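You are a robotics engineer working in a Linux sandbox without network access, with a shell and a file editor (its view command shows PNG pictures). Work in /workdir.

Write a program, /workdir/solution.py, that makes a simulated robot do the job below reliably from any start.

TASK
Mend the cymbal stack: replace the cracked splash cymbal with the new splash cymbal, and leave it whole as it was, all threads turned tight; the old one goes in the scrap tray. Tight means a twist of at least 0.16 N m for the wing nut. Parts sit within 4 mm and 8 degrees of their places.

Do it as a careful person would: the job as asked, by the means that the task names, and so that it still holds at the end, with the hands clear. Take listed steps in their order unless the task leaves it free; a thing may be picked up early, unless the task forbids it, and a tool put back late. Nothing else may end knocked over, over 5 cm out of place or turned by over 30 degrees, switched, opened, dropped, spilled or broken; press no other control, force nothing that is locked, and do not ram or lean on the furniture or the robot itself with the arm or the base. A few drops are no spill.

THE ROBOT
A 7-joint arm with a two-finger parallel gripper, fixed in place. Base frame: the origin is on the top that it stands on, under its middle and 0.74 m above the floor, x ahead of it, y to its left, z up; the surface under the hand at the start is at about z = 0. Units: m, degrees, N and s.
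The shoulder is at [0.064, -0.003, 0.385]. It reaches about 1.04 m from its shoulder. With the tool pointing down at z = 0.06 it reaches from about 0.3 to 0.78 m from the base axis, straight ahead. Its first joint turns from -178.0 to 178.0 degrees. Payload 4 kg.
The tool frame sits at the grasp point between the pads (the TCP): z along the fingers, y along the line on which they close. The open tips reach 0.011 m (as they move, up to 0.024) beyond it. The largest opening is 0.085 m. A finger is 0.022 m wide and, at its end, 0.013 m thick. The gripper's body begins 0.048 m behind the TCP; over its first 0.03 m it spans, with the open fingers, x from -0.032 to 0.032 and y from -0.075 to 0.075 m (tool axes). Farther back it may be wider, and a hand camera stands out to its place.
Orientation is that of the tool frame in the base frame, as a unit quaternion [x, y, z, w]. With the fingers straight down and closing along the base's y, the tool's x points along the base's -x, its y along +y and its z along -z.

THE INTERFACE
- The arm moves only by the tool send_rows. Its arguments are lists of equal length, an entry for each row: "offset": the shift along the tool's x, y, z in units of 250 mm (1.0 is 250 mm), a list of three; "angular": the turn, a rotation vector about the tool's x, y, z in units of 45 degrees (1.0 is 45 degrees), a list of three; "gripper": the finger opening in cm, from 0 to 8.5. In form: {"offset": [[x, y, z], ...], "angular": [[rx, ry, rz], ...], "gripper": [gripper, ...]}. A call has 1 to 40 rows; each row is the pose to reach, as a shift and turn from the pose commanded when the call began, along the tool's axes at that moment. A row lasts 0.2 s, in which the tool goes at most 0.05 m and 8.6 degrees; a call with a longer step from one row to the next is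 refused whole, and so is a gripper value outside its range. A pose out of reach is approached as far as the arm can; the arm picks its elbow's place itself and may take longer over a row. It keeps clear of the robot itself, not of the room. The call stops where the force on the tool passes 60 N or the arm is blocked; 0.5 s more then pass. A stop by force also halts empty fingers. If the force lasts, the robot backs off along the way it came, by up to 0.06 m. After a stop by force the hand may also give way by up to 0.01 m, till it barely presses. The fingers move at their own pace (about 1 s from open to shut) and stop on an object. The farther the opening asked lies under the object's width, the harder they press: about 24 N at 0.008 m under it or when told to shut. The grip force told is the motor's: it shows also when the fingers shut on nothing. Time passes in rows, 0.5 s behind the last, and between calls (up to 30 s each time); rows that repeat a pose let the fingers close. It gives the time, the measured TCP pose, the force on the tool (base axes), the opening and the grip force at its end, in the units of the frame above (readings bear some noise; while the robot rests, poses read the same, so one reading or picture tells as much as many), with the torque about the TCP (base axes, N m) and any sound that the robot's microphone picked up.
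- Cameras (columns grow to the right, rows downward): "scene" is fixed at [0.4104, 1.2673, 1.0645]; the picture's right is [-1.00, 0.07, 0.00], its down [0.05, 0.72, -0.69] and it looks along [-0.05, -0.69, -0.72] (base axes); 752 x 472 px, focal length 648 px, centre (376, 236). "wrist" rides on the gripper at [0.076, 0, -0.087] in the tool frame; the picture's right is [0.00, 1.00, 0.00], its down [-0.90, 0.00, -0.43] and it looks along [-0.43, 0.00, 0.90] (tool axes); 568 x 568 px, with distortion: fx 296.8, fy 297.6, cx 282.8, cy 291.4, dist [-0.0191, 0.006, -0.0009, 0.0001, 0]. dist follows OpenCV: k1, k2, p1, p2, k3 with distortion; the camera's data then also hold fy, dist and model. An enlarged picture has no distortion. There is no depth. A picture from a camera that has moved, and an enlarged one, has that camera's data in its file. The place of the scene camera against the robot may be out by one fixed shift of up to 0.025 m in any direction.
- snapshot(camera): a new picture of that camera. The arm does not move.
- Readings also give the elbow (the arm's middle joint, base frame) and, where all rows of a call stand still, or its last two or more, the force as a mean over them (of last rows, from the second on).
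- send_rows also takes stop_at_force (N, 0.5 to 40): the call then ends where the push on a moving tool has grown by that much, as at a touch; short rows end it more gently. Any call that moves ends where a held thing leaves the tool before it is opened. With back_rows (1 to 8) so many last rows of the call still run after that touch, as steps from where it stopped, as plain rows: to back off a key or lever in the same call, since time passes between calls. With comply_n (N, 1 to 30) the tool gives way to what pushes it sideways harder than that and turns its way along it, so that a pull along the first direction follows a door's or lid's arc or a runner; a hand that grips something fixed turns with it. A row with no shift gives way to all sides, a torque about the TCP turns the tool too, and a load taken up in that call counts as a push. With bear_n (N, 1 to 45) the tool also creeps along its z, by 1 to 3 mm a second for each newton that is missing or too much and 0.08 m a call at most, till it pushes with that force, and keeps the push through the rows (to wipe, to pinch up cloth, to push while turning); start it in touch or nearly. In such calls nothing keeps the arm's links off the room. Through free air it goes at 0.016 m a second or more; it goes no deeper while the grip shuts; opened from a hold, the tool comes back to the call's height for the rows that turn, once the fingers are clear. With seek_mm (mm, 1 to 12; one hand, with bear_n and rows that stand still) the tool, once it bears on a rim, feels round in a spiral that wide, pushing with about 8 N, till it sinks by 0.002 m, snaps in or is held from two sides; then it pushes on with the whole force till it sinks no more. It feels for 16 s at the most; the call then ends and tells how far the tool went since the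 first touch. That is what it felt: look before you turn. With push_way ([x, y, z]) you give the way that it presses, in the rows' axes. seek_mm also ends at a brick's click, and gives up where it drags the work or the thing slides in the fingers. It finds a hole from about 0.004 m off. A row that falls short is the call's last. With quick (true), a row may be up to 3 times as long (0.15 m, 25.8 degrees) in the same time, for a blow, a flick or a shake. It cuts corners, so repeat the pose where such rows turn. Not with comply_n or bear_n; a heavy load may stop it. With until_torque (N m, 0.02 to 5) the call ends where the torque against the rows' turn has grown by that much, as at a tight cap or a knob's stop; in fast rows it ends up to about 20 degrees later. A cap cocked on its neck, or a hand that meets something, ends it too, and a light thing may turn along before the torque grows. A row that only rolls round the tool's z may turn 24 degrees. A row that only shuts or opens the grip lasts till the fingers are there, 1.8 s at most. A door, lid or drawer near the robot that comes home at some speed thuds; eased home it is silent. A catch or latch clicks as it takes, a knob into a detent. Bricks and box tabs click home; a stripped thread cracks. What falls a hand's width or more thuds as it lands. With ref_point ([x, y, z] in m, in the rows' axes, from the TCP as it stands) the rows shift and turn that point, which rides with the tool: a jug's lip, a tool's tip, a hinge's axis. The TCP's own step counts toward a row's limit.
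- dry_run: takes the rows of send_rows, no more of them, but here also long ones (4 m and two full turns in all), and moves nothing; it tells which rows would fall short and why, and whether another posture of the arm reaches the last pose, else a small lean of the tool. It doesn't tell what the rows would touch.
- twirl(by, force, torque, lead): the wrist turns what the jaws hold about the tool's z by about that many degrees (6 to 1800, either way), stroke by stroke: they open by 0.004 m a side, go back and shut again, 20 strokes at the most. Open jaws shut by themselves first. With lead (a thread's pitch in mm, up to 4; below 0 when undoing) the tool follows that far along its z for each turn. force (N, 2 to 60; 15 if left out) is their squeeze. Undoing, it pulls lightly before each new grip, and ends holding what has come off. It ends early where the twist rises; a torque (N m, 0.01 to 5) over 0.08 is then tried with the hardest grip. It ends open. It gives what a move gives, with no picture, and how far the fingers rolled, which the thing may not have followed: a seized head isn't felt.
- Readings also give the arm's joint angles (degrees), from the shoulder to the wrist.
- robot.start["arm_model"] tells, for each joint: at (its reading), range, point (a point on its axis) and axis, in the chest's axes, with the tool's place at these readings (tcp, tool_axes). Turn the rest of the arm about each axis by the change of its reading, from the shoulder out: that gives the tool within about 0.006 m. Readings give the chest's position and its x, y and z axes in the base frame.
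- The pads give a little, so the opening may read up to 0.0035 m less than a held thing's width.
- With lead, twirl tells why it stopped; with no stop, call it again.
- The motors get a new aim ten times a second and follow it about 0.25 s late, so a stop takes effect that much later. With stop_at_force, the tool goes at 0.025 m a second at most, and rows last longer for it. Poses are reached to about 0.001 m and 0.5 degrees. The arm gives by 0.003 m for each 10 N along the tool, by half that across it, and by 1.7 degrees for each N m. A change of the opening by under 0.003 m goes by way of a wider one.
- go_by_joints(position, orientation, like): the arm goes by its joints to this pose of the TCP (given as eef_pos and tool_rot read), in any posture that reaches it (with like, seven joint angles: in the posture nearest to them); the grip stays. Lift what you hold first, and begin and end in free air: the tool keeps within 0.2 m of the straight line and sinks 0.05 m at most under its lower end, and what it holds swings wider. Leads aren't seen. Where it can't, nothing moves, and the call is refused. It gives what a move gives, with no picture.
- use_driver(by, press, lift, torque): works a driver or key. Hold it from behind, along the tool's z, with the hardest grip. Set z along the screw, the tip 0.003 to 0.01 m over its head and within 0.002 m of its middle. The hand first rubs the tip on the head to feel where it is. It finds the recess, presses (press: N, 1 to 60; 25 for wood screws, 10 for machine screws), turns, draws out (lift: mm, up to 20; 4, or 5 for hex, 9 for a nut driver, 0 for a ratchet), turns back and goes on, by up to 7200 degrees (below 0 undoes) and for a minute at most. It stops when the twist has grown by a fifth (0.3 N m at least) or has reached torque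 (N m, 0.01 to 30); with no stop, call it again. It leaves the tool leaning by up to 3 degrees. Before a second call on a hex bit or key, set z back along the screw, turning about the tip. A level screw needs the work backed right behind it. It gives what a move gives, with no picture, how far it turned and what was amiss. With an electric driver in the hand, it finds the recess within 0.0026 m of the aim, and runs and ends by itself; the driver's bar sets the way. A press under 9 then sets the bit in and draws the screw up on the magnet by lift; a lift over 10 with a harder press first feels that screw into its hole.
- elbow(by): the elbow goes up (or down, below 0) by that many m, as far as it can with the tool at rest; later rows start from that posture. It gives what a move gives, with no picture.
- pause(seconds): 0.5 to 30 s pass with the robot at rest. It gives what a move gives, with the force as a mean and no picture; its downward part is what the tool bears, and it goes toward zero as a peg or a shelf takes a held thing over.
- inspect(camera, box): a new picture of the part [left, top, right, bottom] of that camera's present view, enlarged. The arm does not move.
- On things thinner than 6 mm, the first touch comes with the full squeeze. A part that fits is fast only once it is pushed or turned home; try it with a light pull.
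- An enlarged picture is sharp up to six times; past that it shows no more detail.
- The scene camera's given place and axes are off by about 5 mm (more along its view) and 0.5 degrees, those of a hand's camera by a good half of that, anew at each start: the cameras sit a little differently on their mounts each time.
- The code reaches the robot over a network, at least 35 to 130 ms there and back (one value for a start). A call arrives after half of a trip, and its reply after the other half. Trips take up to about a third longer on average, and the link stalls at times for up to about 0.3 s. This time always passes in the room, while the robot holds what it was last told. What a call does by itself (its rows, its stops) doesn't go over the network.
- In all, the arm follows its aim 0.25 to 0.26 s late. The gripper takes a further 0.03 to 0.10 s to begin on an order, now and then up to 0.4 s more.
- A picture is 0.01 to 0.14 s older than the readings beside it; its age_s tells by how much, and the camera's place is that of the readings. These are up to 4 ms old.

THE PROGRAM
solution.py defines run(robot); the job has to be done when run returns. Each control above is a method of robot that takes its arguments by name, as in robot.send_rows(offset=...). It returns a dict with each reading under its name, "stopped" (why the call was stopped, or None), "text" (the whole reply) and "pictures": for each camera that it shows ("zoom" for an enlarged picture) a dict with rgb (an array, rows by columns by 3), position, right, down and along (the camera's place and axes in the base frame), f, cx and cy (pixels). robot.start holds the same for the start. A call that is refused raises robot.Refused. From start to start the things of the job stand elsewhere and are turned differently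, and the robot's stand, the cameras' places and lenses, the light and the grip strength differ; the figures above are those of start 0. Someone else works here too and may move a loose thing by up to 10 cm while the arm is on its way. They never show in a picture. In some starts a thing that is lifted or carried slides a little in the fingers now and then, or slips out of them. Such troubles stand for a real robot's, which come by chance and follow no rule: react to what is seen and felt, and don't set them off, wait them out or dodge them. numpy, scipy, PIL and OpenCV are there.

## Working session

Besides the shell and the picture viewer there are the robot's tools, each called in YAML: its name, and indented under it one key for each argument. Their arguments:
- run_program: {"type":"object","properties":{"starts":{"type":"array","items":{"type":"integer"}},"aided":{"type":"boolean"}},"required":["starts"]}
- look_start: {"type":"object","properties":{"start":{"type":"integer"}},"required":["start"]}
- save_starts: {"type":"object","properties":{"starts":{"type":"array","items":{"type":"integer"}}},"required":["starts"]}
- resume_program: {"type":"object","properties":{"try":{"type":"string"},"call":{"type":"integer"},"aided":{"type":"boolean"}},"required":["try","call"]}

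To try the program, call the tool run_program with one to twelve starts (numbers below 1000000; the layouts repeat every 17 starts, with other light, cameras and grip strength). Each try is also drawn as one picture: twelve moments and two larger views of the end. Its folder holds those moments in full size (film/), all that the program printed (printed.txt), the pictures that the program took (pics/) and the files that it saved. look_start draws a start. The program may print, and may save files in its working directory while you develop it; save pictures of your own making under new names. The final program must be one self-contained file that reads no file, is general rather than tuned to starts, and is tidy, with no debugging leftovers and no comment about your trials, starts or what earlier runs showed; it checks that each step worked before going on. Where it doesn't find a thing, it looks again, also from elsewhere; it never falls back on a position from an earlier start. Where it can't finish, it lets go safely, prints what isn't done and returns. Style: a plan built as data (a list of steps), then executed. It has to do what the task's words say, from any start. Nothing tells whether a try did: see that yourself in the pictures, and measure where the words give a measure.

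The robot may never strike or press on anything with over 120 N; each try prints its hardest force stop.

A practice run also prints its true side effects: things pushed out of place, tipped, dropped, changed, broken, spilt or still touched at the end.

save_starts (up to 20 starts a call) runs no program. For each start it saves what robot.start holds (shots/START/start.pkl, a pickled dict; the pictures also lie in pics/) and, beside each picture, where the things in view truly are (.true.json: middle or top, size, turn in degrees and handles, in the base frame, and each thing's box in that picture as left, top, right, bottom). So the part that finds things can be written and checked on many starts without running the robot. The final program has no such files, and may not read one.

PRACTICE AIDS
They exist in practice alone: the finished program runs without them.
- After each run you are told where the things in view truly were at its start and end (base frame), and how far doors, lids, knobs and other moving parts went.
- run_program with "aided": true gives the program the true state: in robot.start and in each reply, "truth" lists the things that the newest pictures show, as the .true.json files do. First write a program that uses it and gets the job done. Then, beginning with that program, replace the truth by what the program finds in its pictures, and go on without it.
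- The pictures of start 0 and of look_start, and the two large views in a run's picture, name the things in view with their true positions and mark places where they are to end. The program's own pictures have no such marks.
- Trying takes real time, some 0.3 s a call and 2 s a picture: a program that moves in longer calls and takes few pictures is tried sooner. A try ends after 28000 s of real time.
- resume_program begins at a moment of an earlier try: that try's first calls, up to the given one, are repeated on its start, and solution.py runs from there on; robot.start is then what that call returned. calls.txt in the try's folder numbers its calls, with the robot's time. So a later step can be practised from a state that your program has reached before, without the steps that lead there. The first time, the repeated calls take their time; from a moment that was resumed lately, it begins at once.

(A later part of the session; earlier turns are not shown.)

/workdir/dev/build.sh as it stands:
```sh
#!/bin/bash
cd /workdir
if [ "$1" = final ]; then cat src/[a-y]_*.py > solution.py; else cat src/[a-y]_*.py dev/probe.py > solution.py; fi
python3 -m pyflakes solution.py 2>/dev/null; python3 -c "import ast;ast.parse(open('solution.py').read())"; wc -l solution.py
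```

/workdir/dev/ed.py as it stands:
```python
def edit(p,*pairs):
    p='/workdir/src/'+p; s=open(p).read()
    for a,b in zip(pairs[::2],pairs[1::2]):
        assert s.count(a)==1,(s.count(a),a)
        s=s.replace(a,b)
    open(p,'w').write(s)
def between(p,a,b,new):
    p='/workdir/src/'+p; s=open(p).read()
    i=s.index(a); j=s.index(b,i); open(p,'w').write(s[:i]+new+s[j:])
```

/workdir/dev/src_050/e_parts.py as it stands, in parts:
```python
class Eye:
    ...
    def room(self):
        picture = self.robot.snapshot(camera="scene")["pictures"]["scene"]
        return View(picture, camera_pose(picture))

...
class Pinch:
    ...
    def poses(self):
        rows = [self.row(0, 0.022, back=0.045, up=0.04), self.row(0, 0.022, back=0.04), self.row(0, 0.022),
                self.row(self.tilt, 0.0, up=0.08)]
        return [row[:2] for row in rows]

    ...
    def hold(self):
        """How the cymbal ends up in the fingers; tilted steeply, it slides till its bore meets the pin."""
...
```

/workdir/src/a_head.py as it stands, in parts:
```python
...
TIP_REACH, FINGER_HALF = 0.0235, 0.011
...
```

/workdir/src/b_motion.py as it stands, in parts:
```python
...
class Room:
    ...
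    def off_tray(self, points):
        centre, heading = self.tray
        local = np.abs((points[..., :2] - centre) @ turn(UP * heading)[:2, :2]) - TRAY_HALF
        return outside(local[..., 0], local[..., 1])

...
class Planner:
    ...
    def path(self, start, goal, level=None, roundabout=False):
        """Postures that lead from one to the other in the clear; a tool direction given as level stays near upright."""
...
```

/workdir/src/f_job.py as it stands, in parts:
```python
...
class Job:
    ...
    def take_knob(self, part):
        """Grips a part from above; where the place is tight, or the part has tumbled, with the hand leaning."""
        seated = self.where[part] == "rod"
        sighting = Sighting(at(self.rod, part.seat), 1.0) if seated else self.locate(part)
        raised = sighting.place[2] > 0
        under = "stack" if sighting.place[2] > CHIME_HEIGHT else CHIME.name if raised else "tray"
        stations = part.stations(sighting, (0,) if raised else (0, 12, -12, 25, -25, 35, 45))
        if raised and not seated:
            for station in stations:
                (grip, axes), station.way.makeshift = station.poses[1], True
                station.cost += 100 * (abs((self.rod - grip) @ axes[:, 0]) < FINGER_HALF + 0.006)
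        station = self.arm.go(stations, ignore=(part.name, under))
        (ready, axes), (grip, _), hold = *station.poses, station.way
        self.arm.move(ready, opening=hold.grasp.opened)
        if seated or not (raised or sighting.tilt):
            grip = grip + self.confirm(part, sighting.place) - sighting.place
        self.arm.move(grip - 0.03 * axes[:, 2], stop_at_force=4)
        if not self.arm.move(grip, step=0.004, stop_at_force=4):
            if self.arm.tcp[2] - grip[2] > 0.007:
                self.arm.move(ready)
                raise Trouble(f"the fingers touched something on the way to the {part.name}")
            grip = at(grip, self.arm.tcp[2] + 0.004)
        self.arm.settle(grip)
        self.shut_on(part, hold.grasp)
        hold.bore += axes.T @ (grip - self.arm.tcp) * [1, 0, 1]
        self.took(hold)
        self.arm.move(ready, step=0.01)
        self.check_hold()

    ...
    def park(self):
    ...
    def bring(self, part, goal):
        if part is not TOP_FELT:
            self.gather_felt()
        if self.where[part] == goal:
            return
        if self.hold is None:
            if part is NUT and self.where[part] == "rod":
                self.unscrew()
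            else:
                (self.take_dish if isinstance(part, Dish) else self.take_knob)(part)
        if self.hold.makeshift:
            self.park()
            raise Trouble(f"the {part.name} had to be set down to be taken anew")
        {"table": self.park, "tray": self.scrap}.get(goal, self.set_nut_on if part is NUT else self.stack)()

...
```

```bash
cd /workdir; python3 - <<'E'
import sys; sys.path.insert(0,'dev')
from ed import *
edit('f_job.py',"        if self.hold.makeshift:\n            self.park()","        if self.hold.makeshift and goal != \"table\":\n            self.park()")
E
cat v/e2.txt v/e3.txt | wc -l; cat v/e2.txt v/e3.txt | awk '$2!="ok" || $3>8' | cut -d' ' -f1-5,7,10-; grep -B3 -A8 "touched something" runs/059_start82/trace.txt | cut -c1-220
```

```text
58
104 ok 12 b0.48,-0.03 y-135 t-0.26,0.13  | unscrew:1 park:1 [-7,18]|dish:1 park:4 [-18,-7]|knob:1 park:4 [-9,27]|dish:3 scrap:1|dish:3 stack:3|moved[-1,23] knob:12 park:3 knob:4 stack:0|moved[-12,-11] dish:0 stack:2|moved[-10,12] knob:2 set_nut_o:1
105 ok 21 b0.53,-0.03 y180 t-0.25,0.13  | unscrew:1 park:1 [-5,17]|dish:0 park:4 [-15,-8]|knob:1 park:4 [-8,25]|dish:1 scrap:1|dish:1 stack:2|knob:2 stack:0|dish:0 stack:2|moved[-1,22] knob:21 park:1 knob:1 set_nut_o:1
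112 ok 33 b0.53,0.02 y135 t-0.26,0.11  | unscrew:1 park:1 [-9,19]|dish:0 park:4 [-16,-9]|knob:1 park:4 [-9,12]|dish:1 scrap:0|dish:1 stack:2|knob:1 stack:0|dish:0 stack:2|moved[-4,24] knob:33 park:3 knob:4 set_nut_o:1
115 ok 16 b0.53,-0.03 y-135 t-0.24,0.13  | unscrew:1 park:1 [-5,19]|dish:0 park:5 [-18,-7]|knob:1 park:4 [-11,25]|dish:2 scrap:1|dish:4 stack:2|moved[-11,29] knob:10 park:6 knob:1 stack:0|moved[-22,-4] dish:0 stack:2|moved[1,15] knob:16 park:1 knob:2 set_nut_o:1
119 ok 11 b0.53,-0.03 y-135 t-0.27,0.12  | unscrew:1 park:1 [-7,18]|dish:0 park:5 [-16,-5]|knob:1 park:3 [-4,25]|dish:2 scrap:1|dish:3 stack:2|moved[-6,29] knob:11 park:3 knob:3 stack:0|dish:0 stack:2|moved[-2,17] knob:1 set_nut_o:1
120 ok 13 b0.53,-0.03 y-135 t-0.26,0.15  | unscrew:1 park:1 [-5,19]|dish:0 park:4 [-18,-4]|knob:1 park:4 [-11,25]|dish:2 scrap:1|dish:2 stack:2|moved[-11,29] knob:13 park:3 knob:9 park:5 knob:3 stack:0|moved[-14,-9] dish:0 stack:2|moved[-4,28] knob:6 set_nut_o:1
122 ok 11 b0.48,-0.03 y135 t-0.27,0.14  | unscrew:1 park:1 [-7,18]|dish:0 park:3 [-18,-4]|knob:1 park:4 [-4,25]|dish:1 scrap:0|dish:1 stack:2|moved[-3,29] knob:11 park:3 knob:3 stack:0|dish:0 stack:2|knob:1 set_nut_o:1
123 ok 14 b0.53,-0.03 y-135 t-0.26,0.14  | unscrew:1 park:1 [-7,18]|dish:0 park:3 [-18,-4]|knob:1 park:4 [-9,27]|dish:2 scrap:1|dish:3 stack:2|moved[-2,21] knob:14 park:3 knob:5 stack:0|dish:0 stack:2|knob:1 set_nut_o:1
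125 ok 13 b0.53,-0.03 y135 t-0.24,0.11  | unscrew:1 park:3 [-5,16]|dish:0 park:5 [-14,-11]|knob:1 park:4 [-11,25]|dish:1 scrap:0|dish:1 stack:2|moved[-17,30] knob:13 park:3 knob:3 stack:1|dish:0 stack:2|knob:8 park:3 knob:3 set_nut_o:1
128 ok 16 b0.48,-0.03 y135 t-0.24,0.12  | unscrew:1 park:3 [-7,18]|dish:0 park:4 [-18,-7]|knob:1 park:4 [-9,27]|dish:1 scrap:1|dish:1 stack:2|moved[-3,27] knob:16 park:3 knob:6 stack:0|dish:0 stack:2|knob:3 set_nut_o:1
174 ok 15 b0.53,-0.03 y135 t-0.23,0.14  | unscrew:1 park:3 [-7,18]|dish:0 park:5 [-16,-5]|knob:1 park:4 [12,-12]|dish:1 scrap:1|dish:1 stack:2|moved[12,-8] knob:3 stack:1|dish:0 stack:2|moved[-1,16] knob:15 park:2 knob:6 set_nut_o:1
178 ok 10 b0.53,-0.03 y135 t-0.24,0.10  | unscrew:1 park:2 [-7,25]|dish:0 park:5 [-14,-11]|knob:1 park:2 [-7,14]|dish:1 scrap:0|dish:1 stack:2|knob:1 stack:0|dish:0 stack:2|moved[-14,27] knob:10 park:2 knob:3 set_nut_o:1
48 306 attempt>gather_felt>take_knob>move [587.7, 348.5, 54.6] h-0 F[0.7, -0.1, 0.5] T0.04 g51.8/0 
49 308 attempt>gather_felt>take_knob>move [587.1, 348.9, 43.3] h-0 F[-0.1, 0.1, 0.2] T-0.02 g51.8/0 stopped in row 5: the force on the tool changed by as much as was asked; the commanded pose now lies on the ro
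50 309 attempt>gather_felt>take_knob>move [587.2, 348.2, 101.2] h-0 F[-0.1, 1.2, -0.6] T0.01 g51.8/0 
   TROUBLE ('the fingers touched something on the way to the top felt',)
51 310 attempt>gather_felt>felt_lies_flat>loc>locate>look_down>go>go [440.7, 499.7, 255.2] h30 F[0.9, 1.1, -0.4] T-0.04 g51.8/0 q[52, 51, -1, 55, 1, 74, 67] dq1 
   go cost 0.1 of 60 cpu 0.1
52 310 attempt>gather_felt>felt_lies_flat>loc>locate>look_down>look [440.7, 499.7, 255.2] h30 F[0.9, 1.1, -0.4] T-0.04 g51.8/0 PIC11 new[218, 183, 74]/0 felt[325, 353, 115]/0 chime[423, 529, 10]/0 felt[586, 350, 10]/180 
   spot r54 [423.8, 529.1, 0.0] 0.96 0.0
53 312 attempt>gather_felt>felt_lies_flat>look_down>go>go [447.8, 488.6, 154.4] h30 F[0.1, -0.3, 0.5] T0.03 g51.8/0 q[51, 56, -2, 63, 2, 60, 68] dq1 
   go cost 0.0 of 60 cpu 0.1
54 312 attempt>gather_felt>felt_lies_flat>look_down>look [447.8, 488.6, 154.4] h30 F[0.1, -0.3, 0.5] T0.03 g51.8/0 PIC12 new[218, 183, 74]/0 felt[325, 353, 115]/0 chime[423, 529, 10]/0 felt[586, 350, 10]/180 nut[500, 278
   spot r19 [423.4, 529.7, 1.5] 0.25 0.0
```

```bash
cd /workdir; pkill -f emu.py; python3 - <<'E'
import sys; sys.path.insert(0,'dev')
from ed import *
edit('f_job.py','''        if raised and not seated:
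            for station in stations:
                (grip, axes), station.way.makeshift = station.poses[1], True
                station.cost += 100 * (abs((self.rod - grip) @ axes[:, 0]) < FINGER_HALF + 0.006)
''','''        for station in stations:
            grip, axes = station.poses[1]
            tips = grip + TIP_REACH * axes[:, 2] + np.outer((1, -1), axes[:, 1]) * (station.way.grasp.opened / 2 + 0.005)
            station.cost += 30 * max(1 - np.abs(self.room.off_tray(tips) + 0.002).min() / 0.02, 0)
            if raised and not seated:
                station.way.makeshift = True
                station.cost += 100 * (abs((self.rod - grip) @ axes[:, 0]) < FINGER_HALF + 0.006)
''')
E
cat v/e2.txt v/e3.txt | awk '{print $2}' | sort | uniq -c; python3 dev/emu.py 3 1; dev/build.sh; rm -rf dev/src_060; cp -r src dev/src_060
```

```text
     58 ok
3 ok 20 b0.48,0.02 y135 n0.23,0.01 t-0.27,0.13 c0.23,0.24 62s  | unscrew:1 park:2 [-9,16]|dish:0 park:5 [-18,-7]|knob:1 park:3 [-9,27]|dish:1 scrap:1|dish:1 stack:2|moved[-2,22] knob:20 park:3 knob:3 stack:1|moved[-21,-4] dish:0 stack:2|moved[-13,14] knob:1 set_nut_o:1
2003 solution.py
```

run_program:
  starts: [99,100,101,102,103,104,105,106,107,109,110,112]
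  aided: true

```text
start 99: the program ran to its end; ended at 720 s after 343 calls; force stops 0; side effects: none; picture: runs/060_start99/film.png
truly, at the start (base frame, m): cymbal stand middle [0.325, 0.353, 0.075], turned -135.0 degrees; new splash cymbal middle [0.218, 0.183, 0.074], turned -136.0 degrees; cymbal felt middle [0.325, 0.354, 0.115], turned -135.0 degrees; cup chime middle [0.325, 0.353, 0.131], turned -135.0 degrees; cymbal felt middle [0.325, 0.353, 0.129], turned -135.0 degrees; wing nut middle [0.325, 0.353, 0.147], turned -135.0 degrees; cracked splash cymbal middle [0.325, 0.354, 0.101], turned -135.0 degrees; scrap tray top [0.604, 0.42, 0.004], turned -133.0 degrees; cymbal holder middle [0.218, 0.183, 0.046], turned -136.0 degrees; cymbal leaflet middle [0.334, -0.004, 0.133], turned -134.0 degrees
truly, at the end (base frame, m): cymbal stand middle [0.325, 0.353, 0.075], turned -135.0 degrees; new splash cymbal middle [0.324, 0.354, 0.101], turned -105.0 degrees; cymbal felt middle [0.325, 0.352, 0.115], turned 91.0 degrees; cup chime middle [0.324, 0.352, 0.131], turned -143.0 degrees; cymbal felt middle [0.326, 0.353, 0.129], turned -142.0 degrees; wing nut middle [0.325, 0.353, 0.147], turned -41.0 degrees; cracked splash cymbal middle [0.613, 0.418, 0.013], turned -126.0 degrees; scrap tray top [0.604, 0.42, 0.004], turned -133.0 degrees; cymbal holder middle [0.218, 0.183, 0.046], turned -136.0 degrees; scrap tray middle [0.604, 0.42, 0.013], turned -133.0 degrees
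put the new splash on the rod: the new splash may no longer be where it was
Done.

start 100: the program ran to its end; ended at 718 s after 375 calls; force stops 0; side effects: none; picture: runs/060_start100/film.png
truly, at the start (base frame, m): cymbal stand middle [0.361, 0.318, 0.075], turned -135.0 degrees; new splash cymbal middle [0.213, 0.187, 0.074], turned -115.0 degrees; cup chime middle [0.361, 0.318, 0.131], turned -135.0 degrees; cymbal felt middle [0.361, 0.318, 0.129], turned -135.0 degrees; wing nut middle [0.361, 0.318, 0.147], turned -135.0 degrees; cracked splash cymbal middle [0.361, 0.318, 0.101], turned -135.0 degrees; scrap tray top [0.622, 0.406, 0.004], turned -135.0 degrees; cymbal leaflet middle [0.373, -0.018, 0.133], turned -136.0 degrees
truly, at the end (base frame, m): cymbal stand middle [0.361, 0.318, 0.075], turned -135.0 degrees; new splash cymbal middle [0.36, 0.319, 0.101], turned -78.0 degrees; cup chime middle [0.361, 0.319, 0.131], turned -128.0 degrees; cymbal felt middle [0.361, 0.318, 0.129], turned -127.0 degrees; wing nut middle [0.361, 0.318, 0.147], turned -86.0 degrees; cracked splash cymbal middle [0.64, 0.404, 0.013], turned -108.0 degrees; scrap tray top [0.622, 0.406, 0.004], turned -135.0 degrees; cymbal holder middle [0.213, 0.187, 0.046], turned -115.0 degrees; cymbal leaflet middle [0.373, -0.018, 0.133], turned -136.0 degrees; scrap tray middle [0.622, 0.406, 0.013], turned -135.0 degrees
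take off the middle felt: the middle felt did not come down on the table
Done.

start 101: the program ran to its end; ended at 689 s after 348 calls; force stops 0; side effects: none; picture: runs/060_start101/film.png
truly, at the start (base frame, m): cymbal stand middle [0.361, 0.318, 0.075], turned -135.0 degrees; new splash cymbal middle [0.245, 0.161, 0.074], turned -152.0 degrees; cup chime middle [0.361, 0.318, 0.131], turned -135.0 degrees; cymbal felt middle [0.361, 0.318, 0.129], turned -135.0 degrees; wing nut middle [0.361, 0.318, 0.147], turned -135.0 degrees; cracked splash cymbal middle [0.361, 0.318, 0.101], turned -135.0 degrees; scrap tray top [0.614, 0.414, 0.004], turned -131.0 degrees; scrap tray middle [0.614, 0.414, 0.013], turned -131.0 degrees; cymbal holder middle [0.245, 0.161, 0.046], turned -152.0 degrees; cymbal leaflet middle [0.33, -0.078, 0.133], turned -137.0 degrees
truly, at the end (base frame, m): cymbal stand middle [0.361, 0.318, 0.075], turned -135.0 degrees; new splash cymbal middle [0.36, 0.318, 0.101], turned -108.0 degrees; cup chime middle [0.361, 0.318, 0.131], turned -139.0 degrees; cymbal felt middle [0.361, 0.318, 0.129], turned -139.0 degrees; wing nut middle [0.361, 0.318, 0.147], turned 140.0 degrees; cracked splash cymbal middle [0.629, 0.412, 0.013], turned -119.0 degrees; scrap tray top [0.614, 0.414, 0.004], turned -131.0 degrees; cymbal holder middle [0.245, 0.161, 0.046], turned -152.0 degrees; scrap tray middle [0.614, 0.414, 0.013], turned -131.0 degrees; cymbal leaflet middle [0.33, -0.078, 0.133], turned -137.0 degrees
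Done.

start 102: the program ran to its end; ended at 681 s after 334 calls; force stops 0; side effects: none; picture: runs/060_start102/film.png
truly, at the start (base frame, m): cymbal stand middle [0.361, 0.389, 0.075], turned -135.0 degrees; new splash cymbal middle [0.248, 0.198, 0.074], turned -150.0 degrees; cymbal felt middle [0.361, 0.389, 0.115], turned -135.0 degrees; cup chime middle [0.361, 0.389, 0.131], turned -135.0 degrees; cymbal felt middle [0.361, 0.389, 0.129], turned -135.0 degrees; wing nut middle [0.361, 0.389, 0.147], turned -135.0 degrees; cracked splash cymbal middle [0.361, 0.389, 0.101], turned -135.0 degrees; scrap tray top [0.601, 0.491, 0.004], turned -138.0 degrees; cymbal leaflet middle [0.339, 0.0, 0.133], turned -135.0 degrees
truly, at the end (base frame, m): cymbal stand middle [0.361, 0.389, 0.075], turned -135.0 degrees; new splash cymbal middle [0.361, 0.388, 0.101], turned -117.0 degrees; cymbal felt middle [0.361, 0.389, 0.115], turned 91.0 degrees; cup chime middle [0.36, 0.39, 0.131], turned -136.0 degrees; cymbal felt middle [0.361, 0.389, 0.129], turned -136.0 degrees; wing nut middle [0.361, 0.389, 0.147], turned -117.0 degrees; cracked splash cymbal middle [0.616, 0.485, 0.013], turned -129.0 degrees; scrap tray top [0.601, 0.491, 0.004], turned -138.0 degrees; cymbal holder middle [0.248, 0.198, 0.046], turned -150.0 degrees; scrap tray middle [0.601, 0.491, 0.013], turned -138.0 degrees
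Done.

start 103: the program ran to its end; ended at 747 s after 379 calls; force stops 0; side effects: none; picture: runs/060_start103/film.png
truly, at the start (base frame, m): cymbal stand middle [0.389, -0.36, 0.075], turned 135.0 degrees; new splash cymbal middle [0.251, -0.172, 0.074], turned 130.0 degrees; cup chime middle [0.389, -0.361, 0.131], turned 135.0 degrees; cymbal felt middle [0.389, -0.361, 0.129], turned 135.0 degrees; wing nut middle [0.389, -0.36, 0.147], turned 135.0 degrees; cracked splash cymbal middle [0.389, -0.36, 0.101], turned 135.0 degrees; scrap tray top [0.488, -0.587, 0.004], turned 135.0 degrees; cymbal holder middle [0.251, -0.172, 0.046], turned 130.0 degrees
truly, at the end (base frame, m): cymbal stand middle [0.389, -0.361, 0.075], turned 135.0 degrees; new splash cymbal middle [0.389, -0.361, 0.101], turned 163.0 degrees; cup chime middle [0.389, -0.361, 0.131], turned 111.0 degrees; cymbal felt middle [0.389, -0.361, 0.129], turned 110.0 degrees; wing nut middle [0.389, -0.361, 0.147], turned -155.0 degrees; cracked splash cymbal middle [0.485, -0.603, 0.013], turned 151.0 degrees; scrap tray top [0.488, -0.587, 0.004], turned 135.0 degrees; scrap tray middle [0.488, -0.587, 0.013], turned 135.0 degrees; cymbal holder middle [0.251, -0.172, 0.046], turned 130.0 degrees
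set the wing nut on the rod: the part left the fingers
Done.

start 104: the program ran to its end; ended at 667 s after 329 calls; force stops 0; side effects: none; picture: runs/060_start104/film.png
truly, at the start (base frame, m): cymbal stand middle [0.361, 0.389, 0.075], turned -135.0 degrees; new splash cymbal middle [0.221, 0.231, 0.074], turned -126.0 degrees; cup chime middle [0.361, 0.389, 0.131], turned -135.0 degrees; cymbal felt middle [0.361, 0.389, 0.129], turned -135.0 degrees; wing nut middle [0.361, 0.389, 0.147], turned -135.0 degrees; cracked splash cymbal middle [0.361, 0.389, 0.101], turned -135.0 degrees; scrap tray top [0.633, 0.469, 0.004], turned -138.0 degrees; cymbal leaflet middle [0.365, 0.054, 0.133], turned -137.0 degrees
truly, at the end (base frame, m): cymbal stand middle [0.361, 0.389, 0.075], turned -135.0 degrees; new splash cymbal middle [0.36, 0.388, 0.101], turned -89.0 degrees; cup chime middle [0.36, 0.39, 0.131], turned -137.0 degrees; cymbal felt middle [0.361, 0.389, 0.129], turned -137.0 degrees; wing nut middle [0.361, 0.389, 0.147], turned -102.0 degrees; cracked splash cymbal middle [0.645, 0.469, 0.013], turned -126.0 degrees; scrap tray top [0.633, 0.469, 0.004], turned -138.0 degrees; cymbal holder middle [0.221, 0.231, 0.046], turned -126.0 degrees; scrap tray middle [0.633, 0.469, 0.013], turned -138.0 degrees; cymbal leaflet middle [0.365, 0.054, 0.133], turned -137.0 degrees
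Done.

start 105: the program ran to its end; ended at 700 s after 355 calls; force stops 0; side effects: none; picture: runs/060_start105/film.png
truly, at the start (base frame, m): cymbal stand middle [0.361, 0.389, 0.075], turned -135.0 degrees; new splash cymbal middle [0.265, 0.222, 0.074], turned -124.0 degrees; cup chime middle [0.361, 0.389, 0.131], turned -135.0 degrees; cymbal felt middle [0.361, 0.389, 0.129], turned -135.0 degrees; wing nut middle [0.361, 0.389, 0.147], turned -135.0 degrees; cracked splash cymbal middle [0.361, 0.389, 0.101], turned -135.0 degrees; scrap tray top [0.632, 0.5, 0.004], turned -145.0 degrees; cymbal holder middle [0.265, 0.222, 0.046], turned -124.0 degrees; cymbal leaflet middle [0.353, 0.014, 0.133], turned -135.0 degrees
truly, at the end (base frame, m): cymbal stand middle [0.361, 0.389, 0.075], turned -135.0 degrees; new splash cymbal middle [0.36, 0.388, 0.101], turned -87.0 degrees; cup chime middle [0.36, 0.389, 0.131], turned -145.0 degrees; cymbal felt middle [0.361, 0.388, 0.129], turned -145.0 degrees; wing nut middle [0.361, 0.389, 0.147], turned -106.0 degrees; cracked splash cymbal middle [0.643, 0.496, 0.013], turned -127.0 degrees; scrap tray top [0.632, 0.5, 0.004], turned -145.0 degrees; cymbal holder middle [0.265, 0.222, 0.046], turned -123.0 degrees; scrap tray middle [0.632, 0.5, 0.013], turned -145.0 degrees
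Done.

start 106: the program ran to its end; ended at 802 s after 392 calls; force stops 0; side effects: none; picture: runs/060_start106/film.png
truly, at the start (base frame, m): cymbal stand middle [0.361, 0.389, 0.075], turned -135.0 degrees; new splash cymbal middle [0.185, 0.302, 0.074], turned -139.0 degrees; cymbal felt middle [0.361, 0.389, 0.115], turned -135.0 degrees; cup chime middle [0.361, 0.389, 0.131], turned -135.0 degrees; cymbal felt middle [0.361, 0.389, 0.129], turned -135.0 degrees; wing nut middle [0.361, 0.389, 0.147], turned -135.0 degrees; cracked splash cymbal middle [0.361, 0.389, 0.101], turned -135.0 degrees; scrap tray top [0.631, 0.48, 0.004], turned -135.0 degrees; cymbal holder middle [0.185, 0.302, 0.046], turned -139.0 degrees
truly, at the end (base frame, m): cymbal stand middle [0.361, 0.387, 0.075], turned -137.0 degrees; new splash cymbal middle [0.361, 0.389, 0.101], turned -116.0 degrees; cup chime middle [0.36, 0.388, 0.131], turned -146.0 degrees; cymbal felt middle [0.361, 0.387, 0.129], turned -146.0 degrees; wing nut middle [0.361, 0.387, 0.147], turned -166.0 degrees; cracked splash cymbal middle [0.646, 0.478, 0.013], turned -115.0 degrees; scrap tray top [0.631, 0.48, 0.004], turned -135.0 degrees; cymbal holder middle [0.185, 0.302, 0.046], turned -139.0 degrees; cymbal leaflet middle [0.373, 0.043, 0.133], turned -131.0 degrees; scrap tray middle [0.631, 0.48, 0.013], turned -135.0 degrees
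Done.

start 107: the program ran to its end; ended at 747 s after 395 calls; force stops 0; side effects: none; picture: runs/060_start107/film.png
truly, at the start (base frame, m): cymbal stand middle [0.396, 0.353, 0.075], turned -135.0 degrees; new splash cymbal middle [0.297, 0.186, 0.074], turned -153.0 degrees; cup chime middle [0.396, 0.353, 0.131], turned -135.0 degrees; cymbal felt middle [0.396, 0.353, 0.129], turned -135.0 degrees; wing nut middle [0.396, 0.353, 0.147], turned -135.0 degrees; cracked splash cymbal middle [0.396, 0.353, 0.101], turned -135.0 degrees; scrap tray top [0.63, 0.449, 0.004], turned -135.0 degrees; cymbal holder middle [0.297, 0.186, 0.046], turned -153.0 degrees
truly, at the end (base frame, m): cymbal stand middle [0.396, 0.354, 0.075], turned -135.0 degrees; new splash cymbal middle [0.396, 0.354, 0.101], turned -91.0 degrees; cup chime middle [0.395, 0.354, 0.131], turned -130.0 degrees; cymbal felt middle [0.396, 0.353, 0.129], turned -130.0 degrees; wing nut middle [0.396, 0.354, 0.147], turned -102.0 degrees; cracked splash cymbal middle [0.65, 0.447, 0.013], turned -115.0 degrees; scrap tray top [0.63, 0.449, 0.004], turned -135.0 degrees; cymbal holder middle [0.297, 0.186, 0.046], turned -153.0 degrees; scrap tray middle [0.63, 0.449, 0.013], turned -135.0 degrees
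Done.

start 109: the program ran to its end; ended at 677 s after 347 calls; force stops 0; side effects: none; picture: runs/060_start109/film.png
truly, at the start (base frame, m): cymbal stand middle [0.354, -0.325, 0.075], turned 135.0 degrees; new splash cymbal middle [0.181, -0.215, 0.074], turned 157.0 degrees; cup chime middle [0.354, -0.325, 0.131], turned 135.0 degrees; cymbal felt middle [0.354, -0.325, 0.129], turned 135.0 degrees; wing nut middle [0.354, -0.325, 0.147], turned 135.0 degrees; cracked splash cymbal middle [0.354, -0.325, 0.101], turned 135.0 degrees; scrap tray top [0.456, -0.58, 0.004], turned 126.0 degrees; cymbal leaflet middle [-0.035, -0.302, 0.133], turned 134.0 degrees; cymbal holder middle [0.181, -0.215, 0.046], turned 157.0 degrees
truly, at the end (base frame, m): cymbal stand middle [0.353, -0.325, 0.075], turned 135.0 degrees; new splash cymbal middle [0.353, -0.324, 0.101], turned -167.0 degrees; cup chime middle [0.353, -0.326, 0.131], turned 138.0 degrees; cymbal felt middle [0.353, -0.326, 0.129], turned 139.0 degrees; wing nut middle [0.353, -0.325, 0.147], turned -76.0 degrees; cracked splash cymbal middle [0.455, -0.599, 0.013], turned 165.0 degrees; scrap tray top [0.456, -0.58, 0.004], turned 126.0 degrees; cymbal holder middle [0.181, -0.215, 0.046], turned 157.0 degrees; scrap tray middle [0.456, -0.58, 0.013], turned 126.0 degrees
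Done.

start 110: the program ran to its end; ended at 721 s after 357 calls; force stops 0; side effects: none; picture: runs/060_start110/film.png
truly, at the start (base frame, m): cymbal stand middle [0.53, 0.02, 0.075], turned 180.0 degrees; new splash cymbal middle [0.309, 0.043, 0.074], turned -178.0 degrees; cup chime middle [0.53, 0.02, 0.131], turned -180.0 degrees; cymbal felt middle [0.53, 0.02, 0.129], turned 180.0 degrees; wing nut middle [0.53, 0.02, 0.147], turned 180.0 degrees; cracked splash cymbal middle [0.53, 0.02, 0.101], turned -180.0 degrees; scrap tray top [0.785, -0.118, 0.004], turned -176.0 degrees; cymbal holder middle [0.309, 0.043, 0.046], turned -178.0 degrees
truly, at the end (base frame, m): cymbal stand middle [0.53, 0.02, 0.075], turned 180.0 degrees; new splash cymbal middle [0.53, 0.02, 0.101], turned -149.0 degrees; cup chime middle [0.53, 0.021, 0.131], turned -174.0 degrees; cymbal felt middle [0.53, 0.02, 0.129], turned -174.0 degrees; wing nut middle [0.53, 0.02, 0.147], turned 164.0 degrees; cracked splash cymbal middle [0.793, -0.133, 0.013], turned -168.0 degrees; scrap tray top [0.785, -0.118, 0.004], turned -176.0 degrees; cymbal holder middle [0.309, 0.043, 0.046], turned -178.0 degrees; cymbal leaflet middle [0.298, -0.225, 0.133], turned 180.0 degrees; scrap tray middle [0.785, -0.118, 0.013], turned -176.0 degrees
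Done.

start 112: the program ran to its end; ended at 670 s after 311 calls; force stops 1, the hardest at 60 N; side effects: none; picture: runs/060_start112/film.png
truly, at the start (base frame, m): cymbal stand middle [0.12, 0.47, 0.075], turned 90.0 degrees; new splash cymbal middle [0.124, 0.703, 0.074], turned 74.0 degrees; cup chime middle [0.12, 0.47, 0.131], turned 90.0 degrees; cymbal felt middle [0.12, 0.47, 0.129], turned 90.0 degrees; wing nut middle [0.12, 0.47, 0.147], turned 90.0 degrees; cracked splash cymbal middle [0.12, 0.47, 0.101], turned 90.0 degrees; scrap tray top [0.03, 0.24, 0.004], turned 90.0 degrees; cymbal holder middle [0.124, 0.703, 0.046], turned 74.0 degrees; scrap tray middle [0.03, 0.24, 0.013], turned 90.0 degrees
truly, at the end (base frame, m): cymbal stand middle [0.12, 0.47, 0.075], turned 90.0 degrees; new splash cymbal middle [0.12, 0.47, 0.101], turned 76.0 degrees; cymbal felt middle [-0.129, 0.42, 0.006], turned -150.0 degrees; cup chime middle [0.225, 0.294, 0.01], turned 105.0 degrees; cymbal felt middle [0.224, 0.294, 0.008], turned 105.0 degrees; wing nut middle [-0.053, 0.445, 0.012], turned -112.0 degrees; cracked splash cymbal middle [0.034, 0.246, 0.013], turned 144.0 degrees; scrap tray top [0.03, 0.24, 0.004], turned 90.0 degrees; scrap tray middle [0.03, 0.24, 0.013], turned 90.0 degrees; cymbal leaflet middle [-0.105, 0.768, 0.133], turned 97.0 degrees; cymbal holder middle [0.124, 0.703, 0.046], turned 74.0 degrees
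put the middle felt back: the fingers missed the middle felt
put the middle felt back: the middle felt is not in the fingers
put the middle felt back: the force on the tool passed its limit at 60 N (the readings are from after the stop); the commanded pose is now the measured one
put the middle felt back: the middle felt had to be set down to be taken anew
put the middle felt back: the middle felt had to be set down to be taken anew
put the middle felt back: the middle felt had to be set down to be taken anew
put the middle felt back: the middle felt had to be set down to be taken anew
put the middle felt back: the middle felt had to be set down to be taken anew
put the middle felt back: the middle felt had to be set down to be taken anew
Not done: put the middle felt back; put the chime back with the top felt; see that the top felt lies in the chime; set the wing nut on the rod; start it on its thread; turn the wing nut tight; see that the stack is whole
```

```bash
cd /workdir && ls && wc -l src/*.py && ls runs | tail -15 && cat dev/tr.sh && cat runs/060_start112/printed.txt | head -80
```

```text
dev
pics
runs
shots
solution.py
src
start0
v
  102 src/a_head.py
  362 src/b_motion.py
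  182 src/c_view.py
  222 src/d_find.py
  222 src/e_parts.py
  813 src/f_job.py
 1903 total
057_start77
058_start82
059_start82
060_start100
060_start101
060_start102
060_start103
060_start104
060_start105
060_start106
060_start107
060_start109
060_start110
060_start112
060_start99
#!/bin/bash
# tr.sh run from to [exclude-regex]
awk -v a=$2 -v b=$3 '{ if ($1 ~ /^[0-9]+$/) n=$1; if (n>=a && n<=b) print }' /workdir/runs/$1/trace.txt | grep -vE "${4:-zzzz}" | sed -E 's/>shift>move|>move|>go>go/ /; s/stopped in row ([0-9]+): the (force|torque).*/STOP\1/; s/ PIC([0-9]+) .*/ PIC\1/; s/, /,/g; s/  +/ /g' | cut -c1-${W:-170}
put the middle felt back: the fingers missed the middle felt
put the middle felt back: the middle felt is not in the fingers
put the middle felt back: the force on the tool passed its limit at 60 N (the readings are from after the stop); the commanded pose is now the measured one
put the middle felt back: the middle felt had to be set down to be taken anew
put the middle felt back: the middle felt had to be set down to be taken anew
put the middle felt back: the middle felt had to be set down to be taken anew
put the middle felt back: the middle felt had to be set down to be taken anew
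put the middle felt back: the middle felt had to be set down to be taken anew
put the middle felt back: the middle felt had to be set down to be taken anew
Not done: put the middle felt back; put the chime back with the top felt; see that the top felt lies in the chime; set the wing nut on the rod; start it on its thread; turn the wing nut tight; see that the stack is whole
```

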